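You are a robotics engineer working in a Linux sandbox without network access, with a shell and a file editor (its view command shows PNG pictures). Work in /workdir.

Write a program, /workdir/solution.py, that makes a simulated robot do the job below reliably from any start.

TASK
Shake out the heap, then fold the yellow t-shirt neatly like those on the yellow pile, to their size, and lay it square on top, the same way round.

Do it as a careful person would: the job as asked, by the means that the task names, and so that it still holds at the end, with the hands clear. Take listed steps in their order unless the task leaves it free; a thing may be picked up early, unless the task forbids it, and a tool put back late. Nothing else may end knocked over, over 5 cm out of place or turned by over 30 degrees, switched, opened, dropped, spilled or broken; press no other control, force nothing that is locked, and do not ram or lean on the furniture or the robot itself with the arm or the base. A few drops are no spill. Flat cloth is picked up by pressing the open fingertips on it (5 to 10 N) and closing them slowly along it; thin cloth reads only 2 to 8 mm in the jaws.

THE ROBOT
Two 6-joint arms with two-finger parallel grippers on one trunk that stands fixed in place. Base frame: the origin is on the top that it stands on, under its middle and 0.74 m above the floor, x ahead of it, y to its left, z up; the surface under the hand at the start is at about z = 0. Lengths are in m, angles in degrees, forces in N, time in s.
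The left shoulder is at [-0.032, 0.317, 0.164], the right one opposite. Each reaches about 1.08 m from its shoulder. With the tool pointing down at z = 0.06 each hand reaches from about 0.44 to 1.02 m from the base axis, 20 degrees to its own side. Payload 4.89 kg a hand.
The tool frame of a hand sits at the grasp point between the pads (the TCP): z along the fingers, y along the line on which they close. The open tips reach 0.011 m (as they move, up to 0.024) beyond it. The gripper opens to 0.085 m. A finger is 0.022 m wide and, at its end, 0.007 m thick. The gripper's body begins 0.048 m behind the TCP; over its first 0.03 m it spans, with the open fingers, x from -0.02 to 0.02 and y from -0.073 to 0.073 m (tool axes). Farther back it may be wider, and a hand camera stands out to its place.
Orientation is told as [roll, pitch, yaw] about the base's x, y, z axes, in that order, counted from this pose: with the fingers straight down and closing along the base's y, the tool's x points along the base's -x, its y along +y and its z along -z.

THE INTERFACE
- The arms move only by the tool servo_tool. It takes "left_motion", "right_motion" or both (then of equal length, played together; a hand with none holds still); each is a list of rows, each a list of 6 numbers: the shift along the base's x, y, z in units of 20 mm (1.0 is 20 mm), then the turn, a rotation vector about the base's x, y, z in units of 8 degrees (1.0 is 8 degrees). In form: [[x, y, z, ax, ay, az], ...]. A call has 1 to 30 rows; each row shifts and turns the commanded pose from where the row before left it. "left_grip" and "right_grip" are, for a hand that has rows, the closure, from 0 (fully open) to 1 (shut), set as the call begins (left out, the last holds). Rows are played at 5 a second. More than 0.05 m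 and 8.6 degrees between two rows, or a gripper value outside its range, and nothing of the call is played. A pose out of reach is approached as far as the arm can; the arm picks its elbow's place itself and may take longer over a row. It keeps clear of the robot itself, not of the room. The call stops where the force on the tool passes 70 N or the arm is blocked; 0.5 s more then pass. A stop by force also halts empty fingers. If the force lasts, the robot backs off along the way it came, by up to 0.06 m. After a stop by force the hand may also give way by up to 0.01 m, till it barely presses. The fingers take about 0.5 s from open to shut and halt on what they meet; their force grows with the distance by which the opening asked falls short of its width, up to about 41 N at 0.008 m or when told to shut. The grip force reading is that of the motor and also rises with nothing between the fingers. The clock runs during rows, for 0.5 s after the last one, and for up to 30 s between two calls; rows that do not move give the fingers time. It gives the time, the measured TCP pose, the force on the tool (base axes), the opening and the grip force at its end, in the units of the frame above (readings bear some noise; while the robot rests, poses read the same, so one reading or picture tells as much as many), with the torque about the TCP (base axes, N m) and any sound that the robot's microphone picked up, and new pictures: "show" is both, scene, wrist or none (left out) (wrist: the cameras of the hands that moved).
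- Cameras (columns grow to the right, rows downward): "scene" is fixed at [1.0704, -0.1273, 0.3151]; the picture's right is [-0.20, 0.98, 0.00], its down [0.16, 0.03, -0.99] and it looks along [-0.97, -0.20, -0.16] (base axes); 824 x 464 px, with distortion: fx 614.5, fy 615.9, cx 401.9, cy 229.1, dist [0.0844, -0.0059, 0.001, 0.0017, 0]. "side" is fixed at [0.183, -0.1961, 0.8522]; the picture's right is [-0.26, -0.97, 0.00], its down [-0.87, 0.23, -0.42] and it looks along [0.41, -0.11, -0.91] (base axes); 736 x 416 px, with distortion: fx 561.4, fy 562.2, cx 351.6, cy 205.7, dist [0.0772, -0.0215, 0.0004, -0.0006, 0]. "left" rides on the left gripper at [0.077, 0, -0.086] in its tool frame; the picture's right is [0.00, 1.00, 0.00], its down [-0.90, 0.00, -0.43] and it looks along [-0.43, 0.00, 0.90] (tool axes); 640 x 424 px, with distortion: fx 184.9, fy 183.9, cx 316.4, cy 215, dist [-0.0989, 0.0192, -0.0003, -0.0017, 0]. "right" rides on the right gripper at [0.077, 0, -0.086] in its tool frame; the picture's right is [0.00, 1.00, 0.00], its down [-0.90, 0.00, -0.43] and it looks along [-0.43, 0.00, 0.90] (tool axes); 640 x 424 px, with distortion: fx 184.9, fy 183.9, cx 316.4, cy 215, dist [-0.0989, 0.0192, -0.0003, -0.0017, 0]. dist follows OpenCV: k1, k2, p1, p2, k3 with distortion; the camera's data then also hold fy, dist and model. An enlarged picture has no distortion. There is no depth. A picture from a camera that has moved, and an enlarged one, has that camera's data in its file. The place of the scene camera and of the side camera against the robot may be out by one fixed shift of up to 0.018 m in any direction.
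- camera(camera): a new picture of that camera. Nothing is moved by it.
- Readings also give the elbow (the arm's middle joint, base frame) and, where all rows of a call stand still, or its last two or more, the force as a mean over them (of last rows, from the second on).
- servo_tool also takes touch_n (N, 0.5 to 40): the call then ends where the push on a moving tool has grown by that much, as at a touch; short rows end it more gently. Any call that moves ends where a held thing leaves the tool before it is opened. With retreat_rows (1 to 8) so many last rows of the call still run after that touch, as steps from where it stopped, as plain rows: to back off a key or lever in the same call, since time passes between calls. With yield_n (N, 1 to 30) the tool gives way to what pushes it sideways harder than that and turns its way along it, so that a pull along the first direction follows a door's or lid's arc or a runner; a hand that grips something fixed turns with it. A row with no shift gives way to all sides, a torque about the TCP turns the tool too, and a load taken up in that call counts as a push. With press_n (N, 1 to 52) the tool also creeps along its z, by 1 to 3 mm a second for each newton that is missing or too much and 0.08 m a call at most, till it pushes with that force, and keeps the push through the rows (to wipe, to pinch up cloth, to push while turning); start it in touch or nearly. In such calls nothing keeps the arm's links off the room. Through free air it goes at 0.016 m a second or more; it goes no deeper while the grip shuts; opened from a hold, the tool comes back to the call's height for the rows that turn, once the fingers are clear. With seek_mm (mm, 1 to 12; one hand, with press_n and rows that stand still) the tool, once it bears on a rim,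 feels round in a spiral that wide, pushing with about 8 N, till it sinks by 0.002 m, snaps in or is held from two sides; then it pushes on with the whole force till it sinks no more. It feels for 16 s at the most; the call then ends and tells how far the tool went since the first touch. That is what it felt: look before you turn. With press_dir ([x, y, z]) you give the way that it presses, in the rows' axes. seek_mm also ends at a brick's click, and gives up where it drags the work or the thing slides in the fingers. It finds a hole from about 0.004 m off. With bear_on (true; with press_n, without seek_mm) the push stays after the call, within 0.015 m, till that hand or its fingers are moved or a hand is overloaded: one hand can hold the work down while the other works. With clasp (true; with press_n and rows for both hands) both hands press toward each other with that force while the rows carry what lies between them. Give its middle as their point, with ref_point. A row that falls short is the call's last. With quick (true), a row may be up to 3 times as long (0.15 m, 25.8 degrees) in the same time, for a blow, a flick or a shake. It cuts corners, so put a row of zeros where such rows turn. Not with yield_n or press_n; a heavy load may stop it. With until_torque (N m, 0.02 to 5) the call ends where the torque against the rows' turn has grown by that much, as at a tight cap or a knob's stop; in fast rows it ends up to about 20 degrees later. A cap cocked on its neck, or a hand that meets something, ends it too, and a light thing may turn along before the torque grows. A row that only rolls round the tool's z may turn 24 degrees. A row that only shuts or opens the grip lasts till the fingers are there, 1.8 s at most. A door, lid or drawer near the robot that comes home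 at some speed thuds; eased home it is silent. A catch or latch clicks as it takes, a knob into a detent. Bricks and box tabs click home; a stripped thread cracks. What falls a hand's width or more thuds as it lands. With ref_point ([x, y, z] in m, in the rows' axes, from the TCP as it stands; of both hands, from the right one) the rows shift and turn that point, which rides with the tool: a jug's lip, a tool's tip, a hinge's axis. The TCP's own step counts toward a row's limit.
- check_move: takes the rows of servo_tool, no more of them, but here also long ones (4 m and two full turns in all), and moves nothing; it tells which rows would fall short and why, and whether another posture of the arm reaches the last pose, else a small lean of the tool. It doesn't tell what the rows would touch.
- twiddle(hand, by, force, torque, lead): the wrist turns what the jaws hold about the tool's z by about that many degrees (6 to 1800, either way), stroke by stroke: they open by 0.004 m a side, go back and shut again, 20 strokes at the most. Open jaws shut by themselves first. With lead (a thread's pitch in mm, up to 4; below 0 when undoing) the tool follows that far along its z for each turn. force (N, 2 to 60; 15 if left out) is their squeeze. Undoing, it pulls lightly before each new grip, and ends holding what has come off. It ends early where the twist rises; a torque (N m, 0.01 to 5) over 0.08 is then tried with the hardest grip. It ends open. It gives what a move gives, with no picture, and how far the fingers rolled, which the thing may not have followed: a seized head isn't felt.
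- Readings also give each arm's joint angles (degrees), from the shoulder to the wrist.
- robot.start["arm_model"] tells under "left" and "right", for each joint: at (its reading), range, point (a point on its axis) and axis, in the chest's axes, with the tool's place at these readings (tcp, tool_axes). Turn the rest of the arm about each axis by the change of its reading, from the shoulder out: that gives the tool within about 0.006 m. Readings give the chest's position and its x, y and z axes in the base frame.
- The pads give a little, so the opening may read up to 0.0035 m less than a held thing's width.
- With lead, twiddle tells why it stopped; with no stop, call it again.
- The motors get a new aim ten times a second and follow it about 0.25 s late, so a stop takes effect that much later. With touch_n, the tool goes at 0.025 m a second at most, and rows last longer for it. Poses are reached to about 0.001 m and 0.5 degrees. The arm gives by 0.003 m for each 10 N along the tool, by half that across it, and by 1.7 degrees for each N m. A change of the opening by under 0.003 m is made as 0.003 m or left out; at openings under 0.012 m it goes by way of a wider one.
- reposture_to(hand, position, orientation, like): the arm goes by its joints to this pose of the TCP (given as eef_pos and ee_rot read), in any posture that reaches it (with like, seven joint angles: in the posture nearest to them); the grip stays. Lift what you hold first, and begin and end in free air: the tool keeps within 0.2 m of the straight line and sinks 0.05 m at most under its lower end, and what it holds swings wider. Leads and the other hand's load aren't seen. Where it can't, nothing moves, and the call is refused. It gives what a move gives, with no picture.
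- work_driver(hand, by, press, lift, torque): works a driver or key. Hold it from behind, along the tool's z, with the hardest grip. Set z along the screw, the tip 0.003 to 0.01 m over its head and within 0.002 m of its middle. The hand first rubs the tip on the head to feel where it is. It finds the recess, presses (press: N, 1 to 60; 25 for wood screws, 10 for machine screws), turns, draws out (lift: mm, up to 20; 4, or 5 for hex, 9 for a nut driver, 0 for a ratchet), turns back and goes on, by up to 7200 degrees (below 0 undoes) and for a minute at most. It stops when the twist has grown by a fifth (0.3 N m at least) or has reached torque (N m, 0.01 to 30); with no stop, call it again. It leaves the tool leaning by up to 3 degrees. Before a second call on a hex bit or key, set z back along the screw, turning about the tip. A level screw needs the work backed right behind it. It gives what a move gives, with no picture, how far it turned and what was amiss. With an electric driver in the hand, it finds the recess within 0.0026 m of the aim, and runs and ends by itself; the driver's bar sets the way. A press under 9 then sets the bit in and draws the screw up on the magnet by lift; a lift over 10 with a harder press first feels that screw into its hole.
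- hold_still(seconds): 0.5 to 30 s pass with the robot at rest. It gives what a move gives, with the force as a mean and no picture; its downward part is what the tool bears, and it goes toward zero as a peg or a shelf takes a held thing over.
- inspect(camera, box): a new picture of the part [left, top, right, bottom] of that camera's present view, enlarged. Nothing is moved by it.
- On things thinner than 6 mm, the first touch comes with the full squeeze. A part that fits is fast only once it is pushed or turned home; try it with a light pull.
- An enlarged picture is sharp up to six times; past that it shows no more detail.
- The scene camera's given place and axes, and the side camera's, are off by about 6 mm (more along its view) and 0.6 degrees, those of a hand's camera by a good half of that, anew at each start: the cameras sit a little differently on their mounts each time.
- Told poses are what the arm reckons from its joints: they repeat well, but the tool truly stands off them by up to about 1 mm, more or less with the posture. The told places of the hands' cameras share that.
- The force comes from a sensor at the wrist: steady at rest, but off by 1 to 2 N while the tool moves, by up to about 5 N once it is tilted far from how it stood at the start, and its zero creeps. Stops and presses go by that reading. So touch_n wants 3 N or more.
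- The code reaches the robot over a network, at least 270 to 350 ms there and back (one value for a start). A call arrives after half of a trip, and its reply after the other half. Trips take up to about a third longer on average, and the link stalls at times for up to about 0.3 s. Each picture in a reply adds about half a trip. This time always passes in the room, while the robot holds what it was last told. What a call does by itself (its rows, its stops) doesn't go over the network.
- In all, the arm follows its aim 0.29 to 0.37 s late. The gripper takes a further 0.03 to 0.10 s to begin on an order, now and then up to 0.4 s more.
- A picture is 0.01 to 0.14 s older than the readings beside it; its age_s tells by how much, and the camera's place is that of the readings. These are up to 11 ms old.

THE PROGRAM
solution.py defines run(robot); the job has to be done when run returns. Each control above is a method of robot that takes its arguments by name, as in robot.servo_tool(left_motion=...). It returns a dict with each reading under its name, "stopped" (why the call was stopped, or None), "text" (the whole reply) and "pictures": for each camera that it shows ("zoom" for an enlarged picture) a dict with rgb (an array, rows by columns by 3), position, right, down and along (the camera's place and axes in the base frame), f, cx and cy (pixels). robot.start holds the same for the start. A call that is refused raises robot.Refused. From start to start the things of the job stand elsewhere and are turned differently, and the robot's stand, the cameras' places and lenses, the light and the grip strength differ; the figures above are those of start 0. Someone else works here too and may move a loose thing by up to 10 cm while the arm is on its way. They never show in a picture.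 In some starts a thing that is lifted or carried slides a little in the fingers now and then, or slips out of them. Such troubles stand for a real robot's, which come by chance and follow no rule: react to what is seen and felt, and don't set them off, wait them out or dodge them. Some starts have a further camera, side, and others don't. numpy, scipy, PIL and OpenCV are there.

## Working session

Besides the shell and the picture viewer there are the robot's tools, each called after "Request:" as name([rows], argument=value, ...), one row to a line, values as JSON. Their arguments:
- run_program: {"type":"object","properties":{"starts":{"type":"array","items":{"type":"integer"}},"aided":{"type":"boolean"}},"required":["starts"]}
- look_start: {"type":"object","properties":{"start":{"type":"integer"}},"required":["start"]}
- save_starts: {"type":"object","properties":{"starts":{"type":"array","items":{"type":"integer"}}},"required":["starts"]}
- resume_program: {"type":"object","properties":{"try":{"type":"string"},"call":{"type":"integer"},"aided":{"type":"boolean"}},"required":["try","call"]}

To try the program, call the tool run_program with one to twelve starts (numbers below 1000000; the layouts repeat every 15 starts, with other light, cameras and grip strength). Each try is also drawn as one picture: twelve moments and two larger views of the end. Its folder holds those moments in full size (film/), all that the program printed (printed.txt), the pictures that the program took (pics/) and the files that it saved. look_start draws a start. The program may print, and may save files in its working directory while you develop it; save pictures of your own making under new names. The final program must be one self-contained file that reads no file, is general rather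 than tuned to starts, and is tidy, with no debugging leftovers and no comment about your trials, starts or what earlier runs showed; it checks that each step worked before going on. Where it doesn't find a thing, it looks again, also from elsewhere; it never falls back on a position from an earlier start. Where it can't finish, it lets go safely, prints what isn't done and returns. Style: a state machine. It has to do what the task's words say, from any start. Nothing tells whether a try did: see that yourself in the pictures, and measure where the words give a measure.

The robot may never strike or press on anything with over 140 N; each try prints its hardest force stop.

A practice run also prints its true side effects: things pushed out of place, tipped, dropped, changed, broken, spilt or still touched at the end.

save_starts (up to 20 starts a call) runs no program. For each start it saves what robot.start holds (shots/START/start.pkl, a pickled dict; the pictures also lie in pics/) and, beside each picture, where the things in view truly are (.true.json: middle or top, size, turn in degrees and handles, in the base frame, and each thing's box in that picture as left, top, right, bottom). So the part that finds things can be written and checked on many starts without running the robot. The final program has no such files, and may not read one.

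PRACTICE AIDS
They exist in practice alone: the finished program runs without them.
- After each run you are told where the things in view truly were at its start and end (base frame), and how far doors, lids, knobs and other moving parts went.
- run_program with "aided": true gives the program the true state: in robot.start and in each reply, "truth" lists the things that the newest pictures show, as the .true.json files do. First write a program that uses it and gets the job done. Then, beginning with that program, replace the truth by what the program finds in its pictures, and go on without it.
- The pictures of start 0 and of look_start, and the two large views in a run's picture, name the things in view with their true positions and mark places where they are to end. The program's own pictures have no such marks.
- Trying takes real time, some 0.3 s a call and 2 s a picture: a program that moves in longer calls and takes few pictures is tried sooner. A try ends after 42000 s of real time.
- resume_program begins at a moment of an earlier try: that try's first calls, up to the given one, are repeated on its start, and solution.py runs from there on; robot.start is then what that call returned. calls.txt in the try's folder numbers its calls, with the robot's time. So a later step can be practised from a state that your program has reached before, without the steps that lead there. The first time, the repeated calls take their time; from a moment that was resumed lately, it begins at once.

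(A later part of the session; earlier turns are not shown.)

```bash
cd /workdir; cat prog/c_arms.py prog/e_plans.py
```

```text
# ---------------------------------------------------------------- moving

ROW = np.array([0.02] * 3 + [8.0] * 3)  # the units of a row
ZOOM = [130, 10, 502, 256]              # the part of a hand's picture above its fingers


class Arms:
    """The two arms: where they have been told to be, and the moves that handle cloth."""

    def __init__(self, robot, room):
        self.robot, self.room, self.last = robot, room, robot.start
        self.aim = self.poses()
        self.plan = None  # the plan of the cloth that is being held
        self.offsets = {hand: np.zeros(2) for hand in HANDS}  # of the cameras, to the right and down

    def poses(self):
        return {hand: (np.array(self.last[hand + '_eef_pos']), Rotation.from_euler(
            'xyz', self.last[hand + '_ee_rot'], degrees=True).as_matrix() @ DOWN) for hand in HANDS}

    def force(self, hand):
        return np.array(self.last[hand + '_force'])

    def width(self, hand):
        return self.last[hand + '_grip_width']

    def call(self, rows, grip, **options):
        """One call of rows, each a shift and a turn, with the jaws' openings by hand."""
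        aim = dict(self.aim)
        for hand in rows:
            options[hand + '_motion'] = (rows[hand] / ROW).tolist()
            if hand in grip:
                options[hand + '_grip'] = 1 - grip[hand] / OPEN
            for row in rows[hand]:
                aim[hand] = (aim[hand][0] + row[:3], turning(row[3:]) @ aim[hand][1])
        self.last = self.robot.servo_tool(**options)
        log_call(self.last)
        self.aim = self.poses()
        if self.last['stopped']:
            if 'touch_n' not in options:
                raise Trouble(self.last['stopped'])
            return
        for hand, (p, axes) in aim.items():
            now, force = self.aim[hand][0], self.force(hand)
            if hand in rows and 'press_n' in options:
                self.aim[hand] = (now - UP * 0.0003 * force[2], axes)
            elif norm(p - now) > 0.015 or norm(axes - self.aim[hand][1]) > 0.15:
                self.room.caution = min(self.room.caution + 0.003, 0.006)
                raise Trouble(f'the {hand} arm fell short')
            elif norm(p - now) < 0.004 or norm(force) > 2.5:
                self.aim[hand] = (p, axes)

    def go(self, path, grip=(), **options):
        """Plays a path from where the hands are."""
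        start = {hand: self.aim[hand] for hand in HANDS
                 if hand in grip or any(hand in waypoint for waypoint in path)}
        rows = {hand: np.c_[np.diff(p, axis=0), Rotation.from_matrix(
            axes[1:] @ axes[:-1].transpose(0, 2, 1)).as_rotvec(degrees=True)]
            for hand, (p, axes) in sample([start] + (path or [{}]), 0.049, 8.5).items()}
        count = max(map(len, rows.values()), default=0)
        for first in range(0, count, 30):
            self.call({hand: rows[hand][first:first + 30] for hand in rows}, grip,
                      **(options if first + 30 >= count else {}))

    def shift(self, hands, shifts, grip=(), **options):
        self.call(dict.fromkeys(hands, np.c_[shifts, np.zeros((len(shifts), 3))]), grip, **options)

    def travel(self, goal, grip=(), then=(), **options):
        """Goes through free air to a waypoint, and from there along a path."""
        path = self.room.route(self.aim, goal)
        if path is None:
            raise Trouble('no free way')
        self.go(path + list(then), grip, **options)

    def pinch(self, plan, width, force=7):
        """Presses the open fingertips on the cloth at the start of a plan and shuts them."""
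        if not plan:
            raise Trouble('no room for the arms')
        hands, start = plan.hands, poses_of(plan.path[0])
        shorter = np.interp(width, [0.02, 0.047, 0.065], [0.0002, 0.003, 0.0065])
        touching = {hand: (p + shorter * axes[:, 2] + UP * (abs(axes[2, :2]) @ (0.011, width / 2)),
                           axes) for hand, (p, axes) in start.items() if hand in hands}
        self.travel({**start, **raised(touching, HOVER)}, dict.fromkeys(hands, width),
                    [raised(touching, 0.008), raised(touching, -0.0012)])
        self.plan = plan
        for _ in range(5):
            if all(3 < self.force(hand)[2] < 14 for hand in hands):
                break
            self.shift(hands, np.zeros((3, 3)), press_n=force, press_dir=[0, 0, -1])
        self.shift(hands, np.zeros((1, 3)), dict.fromkeys(hands, 0), press_n=force, press_dir=[0, 0, -1])
        self.check_hold()

    def check_hold(self):
        if not all(EMPTY < self.width(hand) < THICK for hand in self.plan.hands):
            raise Trouble('the cloth is not in the fingers')

    def follow(self, name, **options):
        """Takes the cloth along one leg of its plan."""
        self.go(leg(self.plan, name), **options)
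        self.check_hold()

    def shake(self, d, strokes):
        stroke = at(d, 0)
        self.shift(self.plan.hands, [stroke / 2] + [-stroke, stroke] * (strokes - 1)
                   + [-stroke, stroke / 2], quick=True)
        self.check_hold()

    def stretch(self, most):
        """Pulls the hands apart until the cloth is taut; the rest of the plan keeps that width."""
        span = self.aim['left'][0] - self.aim['right'][0]
        row = np.r_[0.005 * unit(span), 0, 0, 0]
        self.call({hand: np.tile(row * SIDE[hand], (round(most / 0.01), 1)) for hand in HANDS}, (),
                  touch_n=3.5)
        self.check_hold()
        more = (norm(self.aim['left'][0] - self.aim['right'][0]) - norm(span) - 0.012) / 2
        for waypoint in leg(self.plan, 'lay'):
            for hand in HANDS:
                p, axes = waypoint[hand]
                waypoint[hand] = (p + more * SIDE[hand] * unit(span), axes)

    def release(self, path=None):
        """Opens the jaws and draws them off the cloth, along a path or else backwards."""
        hands, self.plan = self.plan.hands, None
        back = {hand: (p - 0.018 * axes[:, 2], axes) for hand, (p, axes) in self.aim.items()
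                if hand in hands}
        clear = {hand: (p - 0.017 * axes[:, 2] + 0.025 * UP, axes) for hand, (p, axes) in back.items()}
        self.go([{}, {}] + (path or [back, clear]), dict.fromkeys(hands, 0.032))

    def put_back(self):
        """Takes held cloth back the way it came, and lets go of it."""
        if not self.plan:
            return
        poses = sample([poses_of(waypoint) for waypoint in self.plan.path], 0.04, 8)
        reached = sum(norm(p - self.aim[hand][0], axis=1) for hand, (p, _) in poses.items()).argmin()
        back = [{hand: (p[i], axes[i]) for hand, (p, axes) in poses.items()}
                for i in range(reached - 1, 0, -1)]
        try:
            if reached:
                self.go(back + [{**raised(self.plan.path[0], 0.012), 'step': 0.02}])
        finally:
            self.release()

    def look_from(self, lookout):
        """An enlarged picture, its camera's place put right."""
        self.travel(lookout.waypoint, {lookout.hand: OPEN})
        log_call(None)
        picture = self.robot.inspect(camera=lookout.hand, box=ZOOM)['pictures']['zoom']
        offset = self.offsets[lookout.hand] @ [picture['right'], picture['down']]
        return {**picture, 'position': picture['position'] + offset}

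    def look(self, xy, height, size):
        """A picture from above a point, with no arm in the way."""
        for lookout in self.room.lookouts(self.aim, xy, height, size)[:10]:
            with suppress(Trouble):
                return self.look_from(lookout)
        raise Trouble('no place to look from')

    def look_round(self, xy, height, size):
        """Pictures of a point by each hand, turned two ways and from two places each."""
        for hand, yaw in itertools.product(HANDS, (45, -45)):
            lookouts = [lookout for lookout in self.room.lookouts(self.aim, xy, height, size, [hand], [yaw])
                        if lookout.clear]
            for lookout in max(itertools.combinations(lookouts, 2), default=lookouts, key=lambda pair: (
                    norm(pair[0].waypoint[hand][0] - pair[1].waypoint[hand][0]) - pair[1].cost / 2)):
                with suppress(Trouble):
                    yield hand, self.look_from(lookout)
# ---------------------------------------------------------------- plans
# A plan is made from stops: where the fingertips are to be, and how the tools are turned there.

Stop = namedtuple('Stop', 'leg points z turn step care', defaults=(np.eye(3), 0.049, 0))
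# Where to pinch a part of the shirt, how much then hangs, and how well the part has to show.
Hold = namedtuple('Hold', 'u v drop misfit')

BY_HEM = Hold(0.141, -0.016, 0.41, 0.007)
BY_SHOULDERS = Hold(0.127, 0.054, 0.375, 0.0055)
STACK_WAYS = [(0, 0, 45), (0, 0.015, 45), (0.01, 0.008, 45), (0.02, 0.02, 45), (0.022, 0.04, 45),
              (0, 0, 20)]  # inset, swerve and slant
SPLAYS = [(0, 0), (90, 45), (-45, 90), (45, 0), (0, -45), (-60, 60)]
SILHOUETTE = np.array([(side * u, v) for side in (1, -1) for u, v in [
    (0.053, 0), (0.095, 0.025), (0.138, 0.045), (0.2, 0.08), (0.25, 0.115), (0.2, 0.2), (0.16, 0.32),
    (0.16, LENGTH)]])


def cheapest(plans, enough):
    """The first plan that is cheap enough, else the cheapest, else None."""
    found = []
    for plan in filter(None, plans):
        found.append(plan)
        if plan.cost < enough:
            break
    return min(found, key=lambda plan: plan.cost, default=None)


def plans_for(room, closing, stops, cost=0.0):
    """Every way for the hands to pinch the first stop's points and take them along the others."""
    for hands in itertools.permutations(HANDS, len(closing)):
        if any(unit(stop.points[0] - stop.points[-1])[1] * SIDE[hands[0]] < -0.6 for stop in stops):
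            continue
        for signs in itertools.product((1, -1), repeat=len(hands)):
            grips = [jaws(sign * d) for sign, d in zip(signs, closing)]
            path = [{'leg': stop.leg, 'step': stop.step, 'care': stop.care,
                     **{hand: pose(xy, z, stop.turn @ axes) for hand, xy, z, axes
                        in zip(hands, stop.points, np.broadcast_to(stop.z, 2), grips)}}
                    for stop in stops]
            across = len(hands) == 1 and stops[0].points[0][1] * SIDE[hands[0]] < 0
            yield Plan(cost + 0.003 * across + 0.001 * sum(norm(axes - DOWN) for axes in grips),
                       room.parked(path), hands)


def plan_shake(room, point, closing, z, site):
    """One hand lifts the cloth by a point, and lays it down as a line across the site."""
    turn = spin((swing(closing, site.u) + 90) % 180 - 90)
    high = max(0.2, 0.53 - room.pile.beside(point))

    def plan(side):
        start, end = site(-0.26 * side, 0.22), site(0.2 * side, 0.22)
        return room.choose(plans_for(room, [closing], [
            Stop('pinch', [point], z), Stop('lift', [point], high), Stop('lift', [start], 0.53, turn),
            Stop('shake', [site(-0.32 * side, 0.22)], 0.53, turn),
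            Stop('lay', [start], 0.45, turn), Stop('lay', [end], 0.01, turn)], 0.01 * (side < 0)))

    return cheapest(map(plan, (1, -1)), 0.015)


def plan_hang(room, points, closing, drop, end, d, across, slack=0.02):
    """Both hands lift the cloth, turn it until the first point lies towards across, and draw it
    along d onto the table."""
    span, middle = points[0] - points[1], np.mean(points, 0)
    angle = swing(span, across)

    def stop(name, xy, z, part=1.0):
        turn = spin(angle * part)
        half = turn[:2, :2] @ unit(span) * (norm(span) - slack) / 2
        return Stop(name, [xy + half, xy - half], z, turn)

    top, start = end - d * drop / 2, end - d * (drop + 0.03)
    return room.choose(plans_for(room, closing, [
        Stop('pinch', points, 0.003), stop('lift', middle, 0.1, 0),
        stop('lift', (middle + top) / 2, drop * 0.7, 0.5), stop('lift', top, drop + 0.04),
        stop('lay', start, drop + 0.03)._replace(step=0.03), stop('lay', start, drop),
        stop('lay', end - 0.03 * d, 0.025), stop('lay', end, 0.008)]))


def plan_spread(room, points, closing, site):
    """Hangs the cloth from two points, and lays it open towards the site's collar."""
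    return plan_hang(room, points, closing, 0.32, site(0, 0.11), -site.v, site.u, 0.01)


def plan_flatten(room, hold, frame, face_up, site):
    """Hangs the shirt from its hem or its shoulders, and lays it face down on the site."""
    side = -1 if face_up else 1
    points = [frame(side * hold.u, hold.v), frame(-side * hold.u, hold.v)]
    end, d = (site(0, LENGTH - 0.022), site.v) if hold is BY_HEM else (site(0, hold.v), -site.v)
    return plan_hang(room, points, [frame.u] * 2, hold.drop, end, d, site.u)


def folds_for(room, points, goals, z, tilt, land, cost, splays=(0, 0)):
    """Plans that take points over to their goals in an arc, the tools leaning into it.

    The jaws close along the way to the goals, or turned from it by their splays.
    """
    points, goals = np.array(points), np.array(goals)
    d, radius = unit(goals[0] - points[0]), norm(goals - points, axis=1) / 2
    arc = [(0, z, 0), (0.1, z + 0.012 + 0.35 * radius, 0), (0.5, land + 0.008 + 0.8 * radius, 0.3),
           (0.875, land + 0.01 + 0.3 * radius, 0.8), (1, land, 1)]
    return plans_for(room, [way(heading(d) + splay) for splay in splays[:len(points)]], [
        Stop('fold' if t else 'pinch', points + t * (goals - points), height, lean(d, tilt * part), 0.03)
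        for t, height, part in arc], cost)


def plan_side(room, frame, side, marks):
    """Folds one side in; a mark gives v, the u that is pinched and the u that the fold passes.

    Where both hands have too little room, one hand takes the first mark alone.
    """
    def plan(marks, cost):
        return room.choose(folds_for(
            room, [frame(side * u, v) for v, u, _ in marks],
            [frame(side * (2 * crease - u), v) for v, u, crease in marks], 0.003, 35, 0.012, cost))

    return cheapest(itertools.starmap(plan, [(marks, 0), (marks[:1], 0.06)]), 0.06)


def plan_half(room, frame, length, sides):
    """Lays the hem of the folded strip over its shoulders, pinching as near the hem as there is room.

    Close to an arm's base the jaws close aslant or across, which lets the tools lean away from it.
    """
    goal = 2 * room.pile.length + 0.088

    def plans(splays):
        u = np.array([side * (sides[side] - (0.013 if splay else 0.022))
                      for side, splay in zip((1, -1), splays)])
        for inset in (0, 0.005, 0.01, 0.02):
            v = length - 0.013 - inset
            yield from folds_for(room, frame(u, v), frame(u - (sides[1] - sides[-1]) / 2, goal - v), 0.006,
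                                 25, 0.02, 200 * inset ** 2 + sum(map(abs, splays)) / 4500, splays)

    return cheapest((room.choose(plans(splays)) for splays in SPLAYS), 0.06)


def stack_opening(length):
    """How wide the jaws open to take both the shoulders and the hem of a shirt folded to a length."""
    return np.clip(2 * length - LENGTH + 0.008, 0.05, 0.07)


def plan_stack(room, frame, length, sides, scoop, shortfalls=(0, 0.012, 0.025, 0.04)):
    """Lifts the folded shirt by its shoulders, draws it, turned over, onto the pile and smooths it.

    The tools lean outwards by scoop for the pinch, so that one finger gets under all the layers.
    Where an arm's base is close to the pile, that side is pinched farther in and the hands swerve,
    or else they stop short of the pile's far end.
    """
    pile, opening = room.pile, stack_opening(length)
    d, angle = -pile.frame.v, swing(frame.v, -pile.frame.v)
    drop, top = length - opening - 0.037, pile.top + 0.008
    shoulders = (pile.length - length) / 2 + opening + 0.016
    away = -np.sign(pile.frame.of(min(BASES.values(), key=pile.beside))[0])

    def plan(short, inset, swerve, slant):
        u = np.array([side * (min(sides[side], pile.width / 2 + 0.005) - 0.02 - inset * (side == away))
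                      for side in (1, -1)])

        def taken(name, ahead, z, tilt=0.0, step=0.03):
            return Stop(name, frame(u, 0.026 + opening / 2 + ahead), z, lean(frame.v, tilt), step)

        def laid(name, back, z, tilt, step=0.03, care=0, aside=0.0):
            return Stop(name, pile.frame(away * aside - u, shoulders + back), top + z,
                        lean(d, min(tilt, slant)) @ spin(angle), step, care)

        first, sweep = max(swerve - 0.02, 0) / 2, opening + (slant - 30) / 1500
        return room.choose(plans_for(room, [frame.v] * 2, [
            taken('pinch', 0, 0.002, -scoop), taken('raise', 0.01, 0.045, step=0.02),
            taken('raise', 0.11, 0.09), taken('carry', drop, drop + 0.055),
            taken('carry', drop, top + drop + 0.08, step=0.049),
            laid('carry', drop + 0.035 - short, drop + 0.06, 15, 0.03, 0, first),
            laid('lay', drop + 0.035 - short, drop, 15, 0.015, 2, first),
            laid('lay', drop - 0.02 - short, drop - 0.045, 15, 0.025, 1, swerve),
            laid('lay', 0.05 - short / 2, 0.05, 30, 0.025, 1, swerve / 2),
            laid('lay', 0, 0.025, 45, 0.012, 3),
            laid('leave', -sweep, 0.022, 45, 0.015), laid('leave', -sweep, 0.07, 45),
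            laid('smooth', 0.015, 0.07, 30), laid('smooth', 0.015, 0.016, 30, 0.015),
            laid('smooth', 0.036 - opening, 0.016, 30, 0.006), laid('smooth', 0.036 - opening, 0.07, 30)],
            2 * short + inset / 2 + swerve / 4 + (45 - slant) / 1500), 1)

    return cheapest((cheapest((plan(short, *how) for how in STACK_WAYS), 0.015)
                     for short in shortfalls), math.inf)


def sites_at(room, angle):
    """Places where the flat shirt, hem towards an angle, lies clear of all else, with their cost."""
    middles = np.mgrid[0.1:0.8:0.01, -0.6:0.6:0.01].reshape(2, -1).T
    origins = middles - way(angle) * LENGTH / 2
    xy = origins[:, None] + Frame((0, 0), way(angle))(*SILHOUETTE.T)
    posts = np.min([norm(xy - post, axis=-1) for post in [(0, 0), *BASES.values()]], 0)
    spare = np.min([3 * (room.on_table(xy) - np.where(SILHOUETTE[:, 1] < LENGTH, 0.025, 0.065)),
                    (room.pile.beside(xy) - 0.025) / 2, posts - 0.1], (0, 2))
    costs = (0.1 * norm(middles - (0.5, 0), axis=1) + 0.3 * np.maximum(0.03 - spare, 0)
             + 0.5 * np.maximum(0.25 - posts[:, SILHOUETTE[:, 1] == LENGTH].min(1), 0))
    costs[spare < 0] = np.inf
    for _ in range(3):
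        best = costs.argmin()
        if np.isfinite(costs[best]):
            yield costs[best], Frame(origins[best], way(angle))
        costs[norm(middles - middles[best], axis=1) < 0.07] = np.inf


def rehearse_folds(room, frame):
    """Plans for folding a shirt that lies flat in a frame, one after the other."""
    half = room.pile.width / 2
    yield plan_half(room, frame, LENGTH + 0.015, {1: half, -1: half})
    for side in (1, -1):
        yield plan_side(room, frame, side, [(0.125, 0.22, half), (LENGTH - 0.02, 0.14, half)])


def rehearse(room, site):
    """Plans for each step of the job on a site, one after the other."""
    half = room.pile.width / 2
    yield from rehearse_folds(room, site)
    yield plan_spread(room, site(np.array([0.23, -0.23]), 0.22), [-site.u, site.u], site)
    yield plan_flatten(room, BY_HEM, Frame(site(0, LENGTH - 0.05), site.v), False, site)
    yield plan_stack(room, site, room.pile.length + 0.025, {1: half, -1: half}, 10, (0, 0.012))


def choose_site(room):
    """Where to fold: the collar is to point the other way from the pile's, as stacking flips it."""
    wanted = heading(-room.pile.frame.v)
    sites = sorted(((cost + 0.0002 * abs(turn), site) for turn in range(-90, 91, 10)
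                    for cost, site in sites_at(room, wanted + turn)), key=lambda found: found[0])
    least, best = math.inf, None
    for n, (cost, site) in enumerate(sites):
        if least < 0.04 + 0.02 * min(n, 6) + 0.002 * n:
            break
        log('site', round(cost, 4), site.o.round(3), round(heading(site.v)))
        for plan in rehearse(room, site):
            log('  rehearse', plan and round(plan.cost, 4))
            cost += plan.cost if plan else math.inf
            if cost >= least:
                break
        else:
            least, best = cost, site
    if not best:
        raise Trouble('no room to fold the shirt')
    return best
```

```bash
cd /workdir; cat prog/d_see.py; cat prog/z_dev.py; cat tools/build.py
```

```text
# ---------------------------------------------------------------- seeing

FLOOR = -0.74


def project(picture, points):
    """Pixels of points in a picture; far outside for what lies behind the camera."""
    d = points - np.asarray(picture['position'])
    z = d @ np.asarray(picture['along'])
    seen = z > 1e-3
    x, y = (d @ np.asarray(picture[axis]) / np.maximum(z, 1e-3) for axis in ('right', 'down'))
    if picture.get('dist') is not None:
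        k1, k2, p1, p2, k3 = picture['dist']
        r = x * x + y * y
        seen &= r < 9
        s = 1 + k1 * r + k2 * r ** 2 + k3 * r ** 3
        x, y = (x * s + 2 * p1 * x * y + p2 * (r + 2 * x * x),
                y * s + p1 * (r + 2 * y * y) + 2 * p2 * x * y)
    pixels = np.stack([picture['f'] * x + picture['cx'],
                       picture.get('fy', picture['f']) * y + picture['cy']], -1)
    return np.where(seen[..., None], pixels, -1e4).astype(np.float32)


class View:
    """A hand camera's picture, redrawn as a map of the level plane at height z."""

    def __init__(self, picture, middle, z, half=0.42, cell=0.002):
        self.picture, self.z, self.cell = picture, z, cell
        self.corner = np.asarray(middle, float) + half
        n = int(2 * half / cell)
        self.xy = self.place(np.stack(np.meshgrid(np.arange(n), np.arange(n)), -1))
        pixels = project(picture, np.dstack([self.xy, np.full((n, n), z)]))
        rows, columns = picture['rgb'].shape[:2]
        rows = min(rows, picture['cy'] + 0.2 * picture['f'])  # the fingers begin there
        self.seen = ((pixels > 1) & (pixels < [columns - 2, rows - 2])).all(-1)
        rgb = cv2.remap(picture['rgb'], pixels, None, cv2.INTER_LINEAR)
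        self.rgb = cv2.GaussianBlur(rgb, (0, 0), 0.6).astype(np.float32)
        bright = self.rgb[..., :2].max(-1)
        self.cloth = (bright - self.rgb[..., 2] > 0.48 * bright) & (bright > 30) & self.seen

    def place(self, pixel):
        return self.corner - np.asarray(pixel, float)[..., ::-1] * self.cell

    def pixel(self, xy):
        return ((self.corner - np.asarray(xy, float)) / self.cell)[..., ::-1]

    def read(self, layer, xy):
        column, row = np.moveaxis(self.pixel(xy), -1, 0)
        return ndimage.map_coordinates(layer, [row, column], order=1, mode='nearest')

    def hidden_by(self, pile):
        """The part of the map that the pile covers."""
        eye, foot = np.asarray(self.picture['position']), pile.corners(0.008)
        top = eye[:2] + (foot - eye[:2]) * (eye[2] - self.z) / (eye[2] - pile.height)
        hull = cv2.convexHull(np.int32(self.pixel(np.r_[foot, top])))
        return cv2.fillPoly(np.zeros(self.seen.shape, np.uint8), [hull], 1) > 0

    def pieces(self, mask):
        mask = cv2.morphologyEx(mask.astype(np.uint8), cv2.MORPH_OPEN, np.ones((3, 3)))
        contours = cv2.findContours(mask, cv2.RETR_EXTERNAL, cv2.CHAIN_APPROX_NONE)[0]
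        return [c for c in contours if cv2.contourArea(c) * self.cell ** 2 > 0.006]

    def cloth_near(self, xy, without=None):
        """The piece of cloth nearest to a point, leaving out a pile; None if there is none."""
        pieces = self.pieces(self.cloth & ~self.hidden_by(without) if without else self.cloth)
        point = tuple(self.pixel(xy).tolist())
        if not pieces:
            return None
        return Cloth(self, max(pieces, key=lambda c: cv2.pointPolygonTest(c, point, True)))


class Part:
    """A stretch of the shirt's outline, given by its right half, and the seam that runs along it."""

    def __init__(self, half, inward, seam=None):
        corners = np.array([(-u, v) for u, v in half[::-1]] + half)
        points, normals = [], []
        for a, b in zip(corners, corners[1:]):
            count = round(norm(b - a) / 0.008)
            points += [a + (b - a) * (i + 0.5) / count for i in range(count)]
            normals += [perp(unit(b - a)) * inward] * count
        self.points, self.normals, self.seam = np.array(points), np.array(normals), seam


def arc(half_width, v, bow):
    u = np.linspace(-half_width, half_width, 30)
    return np.c_[u, v - bow * u * u]


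LENGTH = 0.43       # of the flat shirt, from the collar's tips to the hem
PRINT_AREA = 0.0024  # of the green picture on its chest
COLLAR_LINE = [(0.025, 0.011), (0.053, 0), (0.06, 0.013)]
COLLAR = Part(COLLAR_LINE + [(0.08, 0.021)], 1, arc(0.05, 0.031, 4.2))
NECK = Part(COLLAR_LINE + [(0.138, 0.044)], 1, COLLAR.seam)
HEM = Part([(0.154, 0), (0.155, -0.06)], -1, arc(0.13, -0.018, 0))

Fit = namedtuple('Fit', 'misfit frame')


class Cloth:
    """One piece of cloth in a view."""

    def __init__(self, view, contour):
        self.view = view
        self.mask = cv2.drawContours(np.zeros(view.seen.shape, np.uint8), [contour], 0, 1, -1) > 0
        self.points = view.xy[self.mask]
        self.outline = view.place(contour[:, 0])
        self.middle = self.points.mean(0)
        self.whole = bool(ndimage.binary_erosion(view.seen, iterations=2)[self.mask].all())
        inside, outside = (ndimage.distance_transform_edt(m) for m in (self.mask, ~self.mask))
        depth = np.where(self.mask, inside - 0.5, 0.5 - outside)
        self.depth = cv2.GaussianBlur(depth, (0, 0), 1) * view.cell
        hue = view.rgb[..., 1] / (view.rgb[..., 0] + 1)
        self.print = view.xy[(hue > 1.35 * np.median(hue[self.mask])) & (self.depth > 0.003)]
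        self.print_shown = len(self.print) * view.cell ** 2 / PRINT_AREA
        shade = np.log(view.rgb[..., :2].sum(-1) + 10)
        self.seams = cv2.GaussianBlur(shade, (0, 0), 3) - cv2.GaussianBlur(shade, (0, 0), 0.7)

    def within(self, xy):
        """How far points lie within the outline."""
        return self.view.read(self.depth, xy)

    def inward(self, xy, reach=0.004):
        slope = np.stack([self.within(xy + d) - self.within(xy - d) for d in np.eye(2) * reach], -1)
        return slope / np.maximum(norm(slope, axis=-1, keepdims=True), 1e-9)

    def rim(self, start, d):
        """How far the cloth reaches from a point along d."""
        t = np.arange(0, 0.5, 0.001)
        return t[self.within(start + t[:, None] * d) > 0].max(initial=0)

    def sides(self, frame, v):
        """How far the cloth reaches to either side of the frame's axis, by the sign of u."""
        return {s: self.rim(frame(0, v), s * frame.u) for s in (1, -1)}

    def reach(self, frame, side, first, last):
        """Where the outline reaches farthest to one side between two values of v: its v and u."""
        u, v = frame.of(self.outline).T
        k = np.argmax(np.where((first < v) & (v < last), side * u - 0.3 * abs(v - first - 0.05), -1))
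        return v[k], side * u[k]

    def length(self, frame):
        """How far the cloth reaches along the frame's axis."""
        return np.mean([self.rim(frame(u, 0), frame.v) for u in (-0.04, 0, 0.04)])

    def midline(self, frame, first, last):
        """The frame, moved and turned to lie midway between the sides from one v to another."""
        v = np.linspace(first, last, 8)
        sides = [self.sides(frame, x) for x in v]
        slope, u = np.polyfit(v, [(s[1] - s[-1]) / 2 for s in sides], 1)
        return Frame(frame(u, 0), frame.v + slope * frame.u)

    def ends(self, bias):
        """Points of the outline that stick out most, one for each direction; bias favours one."""
        spokes = self.outline - self.middle
        worth = norm(spokes, axis=1) + spokes @ bias
        while worth.max() > 0:
            point = self.outline[worth.argmax()]
            yield point
            worth[norm(self.outline - point, axis=1) < 0.08] = 0

    def tip(self, point):
        """Where to pinch a corner of the outline, and the way into the cloth from there."""
        d = unit(self.points[norm(self.points - point, axis=1) < 0.035].mean(0) - point)
        return point + 0.016 * d, d

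    def seam(self, frame, line):
        """How clearly a seam shows along a line."""
        return max(self.view.read(self.seams, frame(line[:, 0], line[:, 1] + shift)).mean()
                   for shift in np.linspace(-0.008, 0.008, 9))

    def settle(self, part, frame):
        """Slides a part of the outline from a frame onto the cloth's rim."""
        origin, axes = frame.o, np.array([frame.u, frame.v])
        for _ in range(12):
            xy = part.points @ axes + origin
            middle, error, slope = xy.mean(0), self.within(xy), self.inward(xy)
            weight = 1 / np.sqrt(1 + (error / 0.005) ** 2)
            rates = np.c_[slope, (perp((xy - middle).T).T * slope).sum(1)] * weight[:, None]
            move = np.linalg.solve(rates.T @ rates + np.diag([1e-2, 1e-2, 1e-4]),
                                   -rates.T @ (error * weight))
            turn = spin(math.degrees(move[2]))[:2, :2].T
            origin, axes = (origin - middle) @ turn + middle + move[:2], axes @ turn
        xy = part.points @ axes + origin
        askew = 1 - (self.inward(xy) * (part.normals @ axes)).sum(1)
        misfit = np.minimum(abs(self.within(xy)), 0.02).mean() + 0.01 * askew.mean()
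        return Fit(misfit, Frame(origin, axes[1]))

    def find(self, part):
        """The place along the whole rim where a part of the outline and its seam fit best."""
        rim = self.outline[::3]
        normal = self.inward(rim, 0.012)
        fits = []
        for k in np.array([1, 3, 5]) * len(part.points) // 6:
            angle = np.arctan2(normal[:, 1], normal[:, 0]) - math.radians(heading(part.normals[k]))
            axes = Rotation.from_rotvec(np.outer(-angle, UP)).as_matrix()[:, :2, :2]
            origin = rim - part.points[k] @ axes
            xy, inward = part.points @ axes + origin[:, None], part.normals @ axes
            error = sum(np.minimum(abs(self.within(xy + d * inward) - d), 0.02).mean(1)
                        for d in (0.008, -0.008))
            fits += [self.settle(part, Frame(origin[i], axes[i, 1])) for i in np.argsort(error)[:3]]
        fits = [Fit(misfit + 0.004 * np.clip(1 - self.seam(frame, part.seam) / 0.025, 0, 1), frame)
                for misfit, frame in fits]
        return min(fits, key=lambda fit: fit.misfit)

    def collar_near(self, frame):
        """The frame, moved to where the collar has got to; None if it doesn't show there."""
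        fit = min((self.settle(COLLAR, Frame(frame(u, v), frame.v))
                   for u in (-0.03, -0.015, 0, 0.015, 0.03) for v in (0, 0.02)),
                  key=lambda fit: fit.misfit)
        log('   collar', fit.misfit, frame.of(fit.frame.o), swing(frame.v, fit.frame.v))
        if fit.misfit < 0.004 and abs(swing(frame.v, fit.frame.v)) < 20:
            return Frame(fit.frame.o, frame.v)
        return None

    def box(self):
        """The smallest rectangle round the cloth: its middle, long direction, length and width."""
        middle, size, angle = cv2.minAreaRect(self.outline.astype(np.float32))
        return np.array(middle), way(angle + 90 * (size[1] > size[0])), max(size), min(size)

    def squareness(self):
        _, _, length, width = self.box()
        return len(self.points) * self.view.cell ** 2 / (length * width)


def overview(pictures, z):
    return [View(picture, (0.2, 0), z, 1.2, 0.008) for picture in pictures]


def table_outline(pictures):
    """The table's four edges, all taken for walls; the table is told by its tint."""
    tints = []
    for view in overview(pictures, 0):
        red, green, blue = np.moveaxis(view.rgb, -1, 0)
        total = red + green + blue + 1
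        plain = view.seen & (total > 120) & (blue > 0.7 * np.maximum(red, green))
        tint = np.where(plain, (2 * green - red - blue) / total, np.nan)
        tints.append(tint - np.nanmedian(tint[norm(view.xy - (0.3, 0), axis=-1) < 0.22]))
    known = np.isfinite(tints).any(0)
    xy = view.xy[known]
    vote = np.clip(np.nanmedian(np.array(tints)[:, known], 0) / 0.02 + 1, -1, 1)
    marks = np.arange(-1.6, 1.6, 0.004)

    def rectangle(angle):
        normals = np.array([way(angle + 90 * k) for k in range(4)])
        far, limits = xy @ normals.T, normals @ (0.3, 0) + 0.15
        for k in list(range(4)) * 3:
            band = np.delete(far < limits, k, 1).all(1)
            sums = np.histogram(far[band, k], marks, weights=vote[band])[0].cumsum()
            limits[k] = marks[1 + sums.argmax()]
        return sums.max(), angle, normals, limits

    best = max(map(rectangle, range(0, 90, 3)), key=lambda found: found[0])
    best = max(map(rectangle, best[1] + np.linspace(-2, 2, 9)), key=lambda found: found[0])
    return [Edge(normal, limit, True) for normal, limit in zip(*best[2:])]


def floor_behind(pictures, edge, edges):
    """Whether two pictures show the same pattern on the floor, running along behind an edge."""
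    patterns, bands = [], []
    for picture in pictures:
        view, eye = View(picture, (0.3, 0), FLOOR, 2.4, 0.015), np.asarray(picture['position'])
        slopes = np.gradient(cv2.GaussianBlur(np.log(view.rgb.sum(-1) + 30), (0, 0), 1.5))
        patterns.append(np.clip(np.dstack(slopes) @ perp(edge.normal), -0.01, 0.01))
        xy = eye[:2] + (view.xy - eye[:2]) * eye[2] / (eye[2] - FLOOR)
        bands.append(ndimage.binary_erosion(view.seen, iterations=5)
                     & (sum(edge.beyond(xy) > 0 for edge in edges) == 1)
                     & (0.04 < edge.beyond(xy)) & (edge.beyond(xy) < 0.45))
    for i, j in itertools.combinations(range(len(pictures)), 2):
        both = bands[i] & bands[j]
        log('   floor', heading(edge.normal), i, j, both.sum() > 300 and np.corrcoef(patterns[i][both], patterns[j][both])[0, 1])
        if both.sum() > 300 and np.corrcoef(patterns[i][both], patterns[j][both])[0, 1] > 0.22:
            return True
    return False


def open_edges(pictures, edges, poses, cloths):
    """The edges; one is no wall if the robot is over it, or cloth is near and the floor shows."""
    robot = np.concatenate([MAST[0]] + [posture(hand, p[None], axes[None])[1][0]
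                                        for hand, (p, axes) in poses.items()])

    def free(edge):
        return edge.beyond(robot[:, :2]).max() > 0 or (
            any(edge.beyond(cloth.middle) > -0.25 for cloth in cloths)
            and floor_behind(pictures, edge, edges))

    return [edge._replace(wall=not free(edge)) for edge in edges]


def find_cloths(pictures, edges):
    """The pieces of cloth on the table, the squarest first."""
    views = overview(pictures, 0.03)
    votes = sum(view.cloth * 1.0 - 0.4 * view.seen for view in views)
    mask = (votes > 0) & np.all([edge.beyond(views[0].xy) < 0.05 for edge in edges], 0)
    return sorted((Cloth(views[0], piece) for piece in views[0].pieces(mask)),
                  key=lambda cloth: -cloth.squareness())


def locate_print(sights, near):
    """The height of the chest print near a point and the offsets of the hands' cameras that make
    the rays to it meet, or None."""
    rows, sums = [0.05 * np.eye(7)[3:]], [np.zeros(4)]
    for hand, picture in sights:
        cloth = View(picture, near, 0.04, 0.2).cloth_near(near)
        if cloth and 0.7 < cloth.print_shown < 1.4:
            ray = unit(at(cloth.print.mean(0), cloth.view.z) - picture['position'])
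            across = np.eye(3) - np.outer(ray, ray)
            slack = -np.array([picture['right'], picture['down']]).T
            rows.append(across @ np.hstack([np.eye(3)] + [slack * (hand == other) for other in HANDS]))
            sums.append(across @ picture['position'])
    rows, sums = np.concatenate(rows), np.concatenate(sums)
    found = np.linalg.lstsq(rows, sums, rcond=None)[0]
    log('print', found, len(sums), abs(rows @ found - sums).max())
    if len(sums) < 13 or abs(rows @ found - sums).max() > 0.004:
        return None
    return found[2], dict(zip(HANDS, found[3:].reshape(2, 2)))


def read_pile(cloth):
    """The top shirt of a pile, or None if the cloth is not a folded shirt with its print up."""
    if not cloth or not cloth.whole or cloth.squareness() < 0.85 or cloth.print_shown < 0.6:
        return None
    middle, down, length, width = cloth.box()
    down = down * np.sign((cloth.print.mean(0) - middle) @ down)
    frame = Frame(middle - down * length / 2, down)
    return Pile(frame, width, length, cloth.view.z, frame.of(cloth.print.mean(0))[1])


def is_bare(cloth, pile):
    """Whether the pile looks as it did before the shirt was laid on it."""
    now = read_pile(cloth)
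    return bool(now) and max(abs(now.width - pile.width), abs(now.length - pile.length),
                             abs(now.print_at - pile.print_at)) < 0.005


def lies_flat(cloth, frame, hem, neck):
    """Whether hem and shoulders both show, squarely and at the shirt's full length."""
    u, v = neck.frame.of(hem.frame.o)
    width = min(sum(cloth.sides(frame, x).values()) for x in (0.25, 0.32, 0.39))
    log('see', hem.misfit, neck.misfit, u, v, width, cloth.print_shown, heading(hem.frame.v), heading(neck.frame.v))
    return (hem.misfit < 0.0045 and neck.misfit < 0.005 and abs(u) < 0.03
            and v > LENGTH - 0.02 and width > 0.275)


def side_marks(cloth, frame, side, width, folded):
    """Where sleeve and hem of one side still have to be folded in: v, u and the u of the fold.

    The first fold draws the hem along; the second makes up for it and so sets the width.
    """
    sleeve, out = cloth.reach(frame, side, 0.06, 0.2)
    marks = []
    for v, inset, loss, drawn in (
            (sleeve + 0.012 * (out > 0.21), 0.014, 0.011 if out > 0.2 else 0.005, 0),
            (cloth.length(frame) - 0.02, 0.012, 0.008, 0.012)):
        sides = cloth.sides(frame, v)
        wide = {s: sides[s] - width / 2 > (0.03 + drawn if s in folded else 0.02) for s in sides}
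        if wide[side]:
            more = drawn if wide[-side] else np.clip(width / 2 + 0.006 - sides[-side], -0.011 - drawn, 0.01)
            marks.append((v, sides[side] - inset, width / 2 + more + loss))
    return marks


def is_packet(cloth, frame, pile):
    """Whether the shirt is folded square, to the size of those on the pile."""
    length = cloth.length(frame)
    widths = [sum(cloth.sides(frame, v).values()) for v in np.linspace(0.05, length - 0.03, 5)]
    log('   packet', length, np.array(widths), cloth.squareness())
    return (0.01 < length - pile.length < 0.045 and cloth.squareness() > 0.86
            and max(abs(width - pile.width) for width in widths) < 0.03)


def left_behind(pictures, frame):
    """Whether cloth still lies where the shoulders were lifted from."""
    v = np.linspace(0.03, 0.055, 5)
    for side, picture in itertools.product((1, -1), pictures):
        view = View(picture, frame.o, 0.004, 0.15)
        patch = np.concatenate([frame(side * u, v) for u in (0.045, 0.06, 0.075)])
        log('   left behind', side, view.read(view.cloth * 1.0, patch).mean(), view.read(view.seen * 1.0, patch).mean())
        if view.read(view.cloth * 1.0, patch).mean() > 0.6:
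            return True
    return False


def collar_gapes(cloth, frame):
    """Whether a deep shadow shows that the collar stands up."""
    u, v = frame.of(cloth.points).T
    shade = cloth.view.rgb[..., :2].sum(-1)
    dark = (shade < 0.7 * ndimage.grey_closing(shade, size=9))[cloth.mask]
    log('   gape', (dark & (abs(u) < 0.075) & (0.015 < v) & (v < 0.08)).sum() * cloth.view.cell ** 2 * 1e6)
    return (dark & (abs(u) < 0.075) & (0.015 < v) & (v < 0.08)).sum() * cloth.view.cell ** 2 > 0.0003


def tops_pile(cloth, pile):
    """Whether a shirt lies smooth and square on the pile, print up and collar the same way."""
    if not cloth or cloth.print_shown < 0.6 or collar_gapes(cloth, pile.frame):
        return False
    uv = pile.frame.of(cloth.outline)
    edges = np.r_[uv.min(0), uv.max(0)] - [-pile.width / 2, 0, pile.width / 2, pile.length]
    u, v = pile.frame.of(cloth.print.mean(0))
    log('   check', edges, u, v, pile.print_at, cloth.squareness(), cloth.print_shown)
    larger = edges[2:] - edges[:2]
    return (abs(edges).max() < 0.018 and -0.015 < larger.min() and larger.max() < 0.023
            and abs(u) < 0.018 and -0.028 < v - pile.print_at < 0.013 and cloth.squareness() > 0.87)


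LOG = open('log.txt', 'w')
CALLS = [0]


def log(*a):
    print(*[np.round(x, 4).tolist() if isinstance(x, (np.ndarray, np.floating, float)) else x for x in a], file=LOG, flush=True)


def log_call(L):
    CALLS[0] += 1
    if L is None:
        return log(f'#{CALLS[0]} inspect')
    f = lambda h: f"{h[0]}={np.round(L[h+'_eef_pos'],3).tolist()} {np.round(L[h+'_ee_rot']).astype(int).tolist()} w={L[h+'_grip_width']} F={np.round(L[h+'_force']).astype(int).tolist()}"
    log(f"#{CALLS[0]} t={L['clock']} {(L.get('stopped') or '')[:90]} {f('left')} {f('right')}".replace(', ', ','))
    if 'reach' in L['text'] or 'short' in L['text']:
        log('   TEXT', [l for l in L['text'].splitlines() if 'reach' in l or 'short' in l])
    if L['clock'] > LIMIT:
        raise TimeUp


class TimeUp(BaseException):
    pass


class Spy:
    def __init__(self, robot):
        self.robot = robot

    def __getattr__(self, name):
        return getattr(self.robot, name)

    def inspect(self, **k):
        return self.told(self.robot.inspect(**k))

    def servo_tool(self, **k):
        return self.told(self.robot.servo_tool(**k))

    def told(self, o):
        for t in o.get('truth') or []:
            if 'shirt' in t['name'] and (t['name'].startswith('yellow') or t['centre'][2] > 0.02):
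                log('   TRUTH', str({k: v for k, v in t.items() if k not in ('box', 'boxes')}).replace(', ', ',')[:600])
        return o


def run(robot):
    try:
        Job(Spy(robot)).run()
    except TimeUp:
        print('time cap')


LIMIT = 500
import sys,re
dev='dev' in sys.argv
parts=[open(f'/workdir/prog/{n}.py').read().rstrip('\n') for n in ('a_geo','b_room','c_arms','d_see','e_plans','f_job') if __import__('os').path.exists(f'/workdir/prog/{n}.py')]
s='\n\n\n'.join(parts)+'\n'
if dev: s+=open('/workdir/prog/z_dev.py').read()+(open('/workdir/prog/z_exp.py').read() if 'exp' in sys.argv else '')
else: s=''.join(l for l in s.splitlines(True) if not re.match(r'\s*log(_call)?\(',l))
open(sys.argv[sys.argv.index('-o')+1] if '-o' in sys.argv else '/workdir/solution.py','w').write(s)
```

```bash
cd /workdir; for r in runs/027_* runs/028_*; do echo "$r: $(grep -h '   check' $r/log.txt | tail -1)"; grep -h '   packet' $r/log.txt | tail -1; done; cat tools/m12.py; ls runs/028_start227; cat runs/028_start227/printed.txt | tail
```

```text
runs/027_start195: 
runs/027_start196: 
   packet 0.2497 [0.171, 0.195, 0.2, 0.209, 0.213] 0.8578
runs/027_start197:    check [-0.0072, 0.0066, 0.0041, -0.0015] 0.0005 0.1423 0.1466 0.9215 1.15
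   packet 0.2477 [0.179, 0.186, 0.187, 0.186, 0.183] 0.9397
runs/027_start199:    check [-0.005, 0.007, 0.009, 0.007] 0.0016 0.1418 0.142 0.9208 1.1333
   packet 0.242 [0.177, 0.182, 0.186, 0.187, 0.185] 0.9327
runs/027_start200:    check [-0.0161, -0.0073, -0.0015, -0.0014] -0.0035 0.1292 0.144 0.9066 1.18
   packet 0.245 [0.171, 0.183, 0.186, 0.187, 0.188] 0.9264
runs/027_start202:    check [-0.0132, -0.0147, -0.0, -0.003] 0.0042 0.094 0.1459 0.8987 1.1383
   packet 0.2387 [0.175, 0.18, 0.178, 0.179, 0.179] 0.9207
runs/027_start204:    check [-0.0077, 0.0078, -0.0013, 0.0157] 0.001 0.1461 0.144 0.9386 1.1717
   packet 0.2433 [0.169, 0.175, 0.173, 0.175, 0.175] 0.9433
runs/027_start205:    check [-0.0011, -0.0171, 0.0148, -0.0028] 0.0192 0.0826 0.1455 0.9156 0.9817
   packet 0.24 [0.186, 0.189, 0.187, 0.185, 0.183] 0.9301
runs/027_start210: 
runs/027_start212:    check [-0.0025, 0.006, 0.001, 0.0021] -0.0002 0.1431 0.144 0.921 0.9483
   packet 0.245 [0.175, 0.18, 0.184, 0.183, 0.18] 0.9323
runs/027_start217:    check [-0.0094, -0.023, 0.0095, -0.0023] -0.0022 0.0892 0.1424 0.8425 1.055
   packet 0.2457 [0.179, 0.189, 0.189, 0.186, 0.185] 0.9326
runs/027_start225: 
runs/028_start198:    check [-0.007, 0.0092, 0.0088, 0.0107] -0.0043 0.1428 0.1443 0.9357 1.1017
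   packet 0.243 [0.189, 0.195, 0.196, 0.193, 0.187] 0.922
runs/028_start203:    check [-0.0044, 0.0113, 0.0045, 0.0122] 0.0056 0.1475 0.1461 0.9435 1.1667
   packet 0.2503 [0.182, 0.194, 0.189, 0.189, 0.185] 0.9198
runs/028_start208:    check [-0.004, -0.006, 0.0031, 0.0063] 0.0119 0.1243 0.1463 0.9045 1.14
   packet 0.2497 [0.178, 0.185, 0.187, 0.188, 0.182] 0.9299
runs/028_start211:    check [-0.0113, -0.0057, 0.0056, -0.0039] 0.0045 0.1296 0.1459 0.9214 1.125
   packet 0.245 [0.179, 0.189, 0.189, 0.189, 0.189] 0.9401
runs/028_start226:    check [-0.0056, -0.0051, 0.0025, -0.0031] 0.0055 0.1287 0.145 0.9105 1.0767
   packet 0.245 [0.177, 0.187, 0.184, 0.184, 0.182] 0.9178
runs/028_start227:    check [-0.0117, -0.0082, 0.0095, -0.0047] -0.0047 0.1323 0.1452 0.8932 1.0333
   packet 0.2427 [0.174, 0.188, 0.195, 0.194, 0.188] 0.9096
runs/028_start232:    check [-0.0092, -0.0016, 0.0012, -0.0032] -0.0032 0.1383 0.1412 0.9192 1.0283
   packet 0.2383 [0.184, 0.197, 0.192, 0.189, 0.189] 0.9274
runs/028_start240: 
runs/028_start247:    check [-0.013, -0.0018, 0.0078, -0.0029] -0.009 0.1296 0.1446 0.8882 0.9867
   packet 0.2437 [0.173, 0.195, 0.193, 0.187, 0.181] 0.9164
runs/028_start255:    check [0.0027, 0.0029, 0.0477, 0.032] -0.005 0.1451 0.1473 0.7368 1.0183
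   packet 0.2313 [0.187, 0.181, 0.182, 0.189, 0.194] 0.8868
runs/028_start270:    check [-0.006, -0.0036, 0.0139, 0.0106] -0.0148 0.1408 0.1508 0.8853 1.0683
   packet 0.2403 [0.19, 0.188, 0.193, 0.193, 0.196] 0.9102
runs/028_start285: 
import sys,glob,re,os;sys.path.insert(0,'tools'); sys.path.insert(0,'/tmp')
from geo import *
os.chdir('/tmp'); import sol as S; os.chdir('/workdir')
def checks(d):
    L=open(f'runs/{d}/log.txt').read()
    ins=[mm.start() for mm in re.finditer(r'^#\d+ inspect',L,re.M)]
    fs=sorted(glob.glob(f'runs/{d}/pics/*_zoom.png'))
    k=L.find('   check')
    if k<0: return None
    m=re.findall(r'^pile again \(array\((\[.*?\])\), (.*)\)',L[:k],re.M)[-1]; h,w,l=map(float,m[1].split(',')); v=S.way(h)
    pile=S.Pile(S.Frame(np.array(eval(m[0]))-v*l/2,v),w,l,0.034,0.144)
    p=loadpic(fs[sum(i<k for i in ins)-1])
    off=re.findall(r'^print (\[.*?\])',L,re.M)
    if off:
        o=np.array(eval(off[0]))[3:].reshape(2,2); hand=0 if "'left'" in open(fs[sum(i<k for i in ins)-1][:-3]+'json').read() else None
        call=re.findall(r'^#\d+ t=.*l=(\[.*?\]).*r=(\[.*?\])',L[:k],re.M)[-1]
        hand=int(np.argmin([np.linalg.norm(np.array(eval(c))-p['position']) for c in call]))
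        p['position']=np.array(p['position'])+o[hand]@[p['right'],p['down']]
    t=re.findall(r"'yellow t-shirt','centre.*?'top_z': ([\d.]+).*?'neck': (\[.*?\])",L[:k])
    return p,pile,(t[-1] if t else None)
def upright(p,pile,z,res=0.0008):
    u,v=np.meshgrid(np.arange(-0.12,0.12,res),np.arange(-0.03,0.25,res)); xy=pile.frame(u,v)
    return cv2.remap(p['rgb'],S.project(p,np.dstack([xy,0*u+z])),None,cv2.INTER_LINEAR)
if __name__=='__main__':
    ims=[]
    for d in sys.argv[2:]:
        c=checks(d)
        if not c: continue
        p,pile,t=c; im=upright(p,pile,0.06)
        txt=d[9:]+(f" top {t[0]} neck v {pile.frame.of(eval(t[1])[:2])[1]:.3f}" if t else '')
        cv2.putText(im,txt,(2,12),0,.45,(255,0,0)); ims.append(im)
    while len(ims)%5: ims.append(0*ims[0])
    Image.fromarray(np.vstack([np.hstack(ims[i:i+5]) for i in range(0,len(ims),5)])).save(sys.argv[1])
calls.txt
film
film.png
log.txt
pics
printed.txt
solution.py
The shirt is folded and lies on the pile.
```

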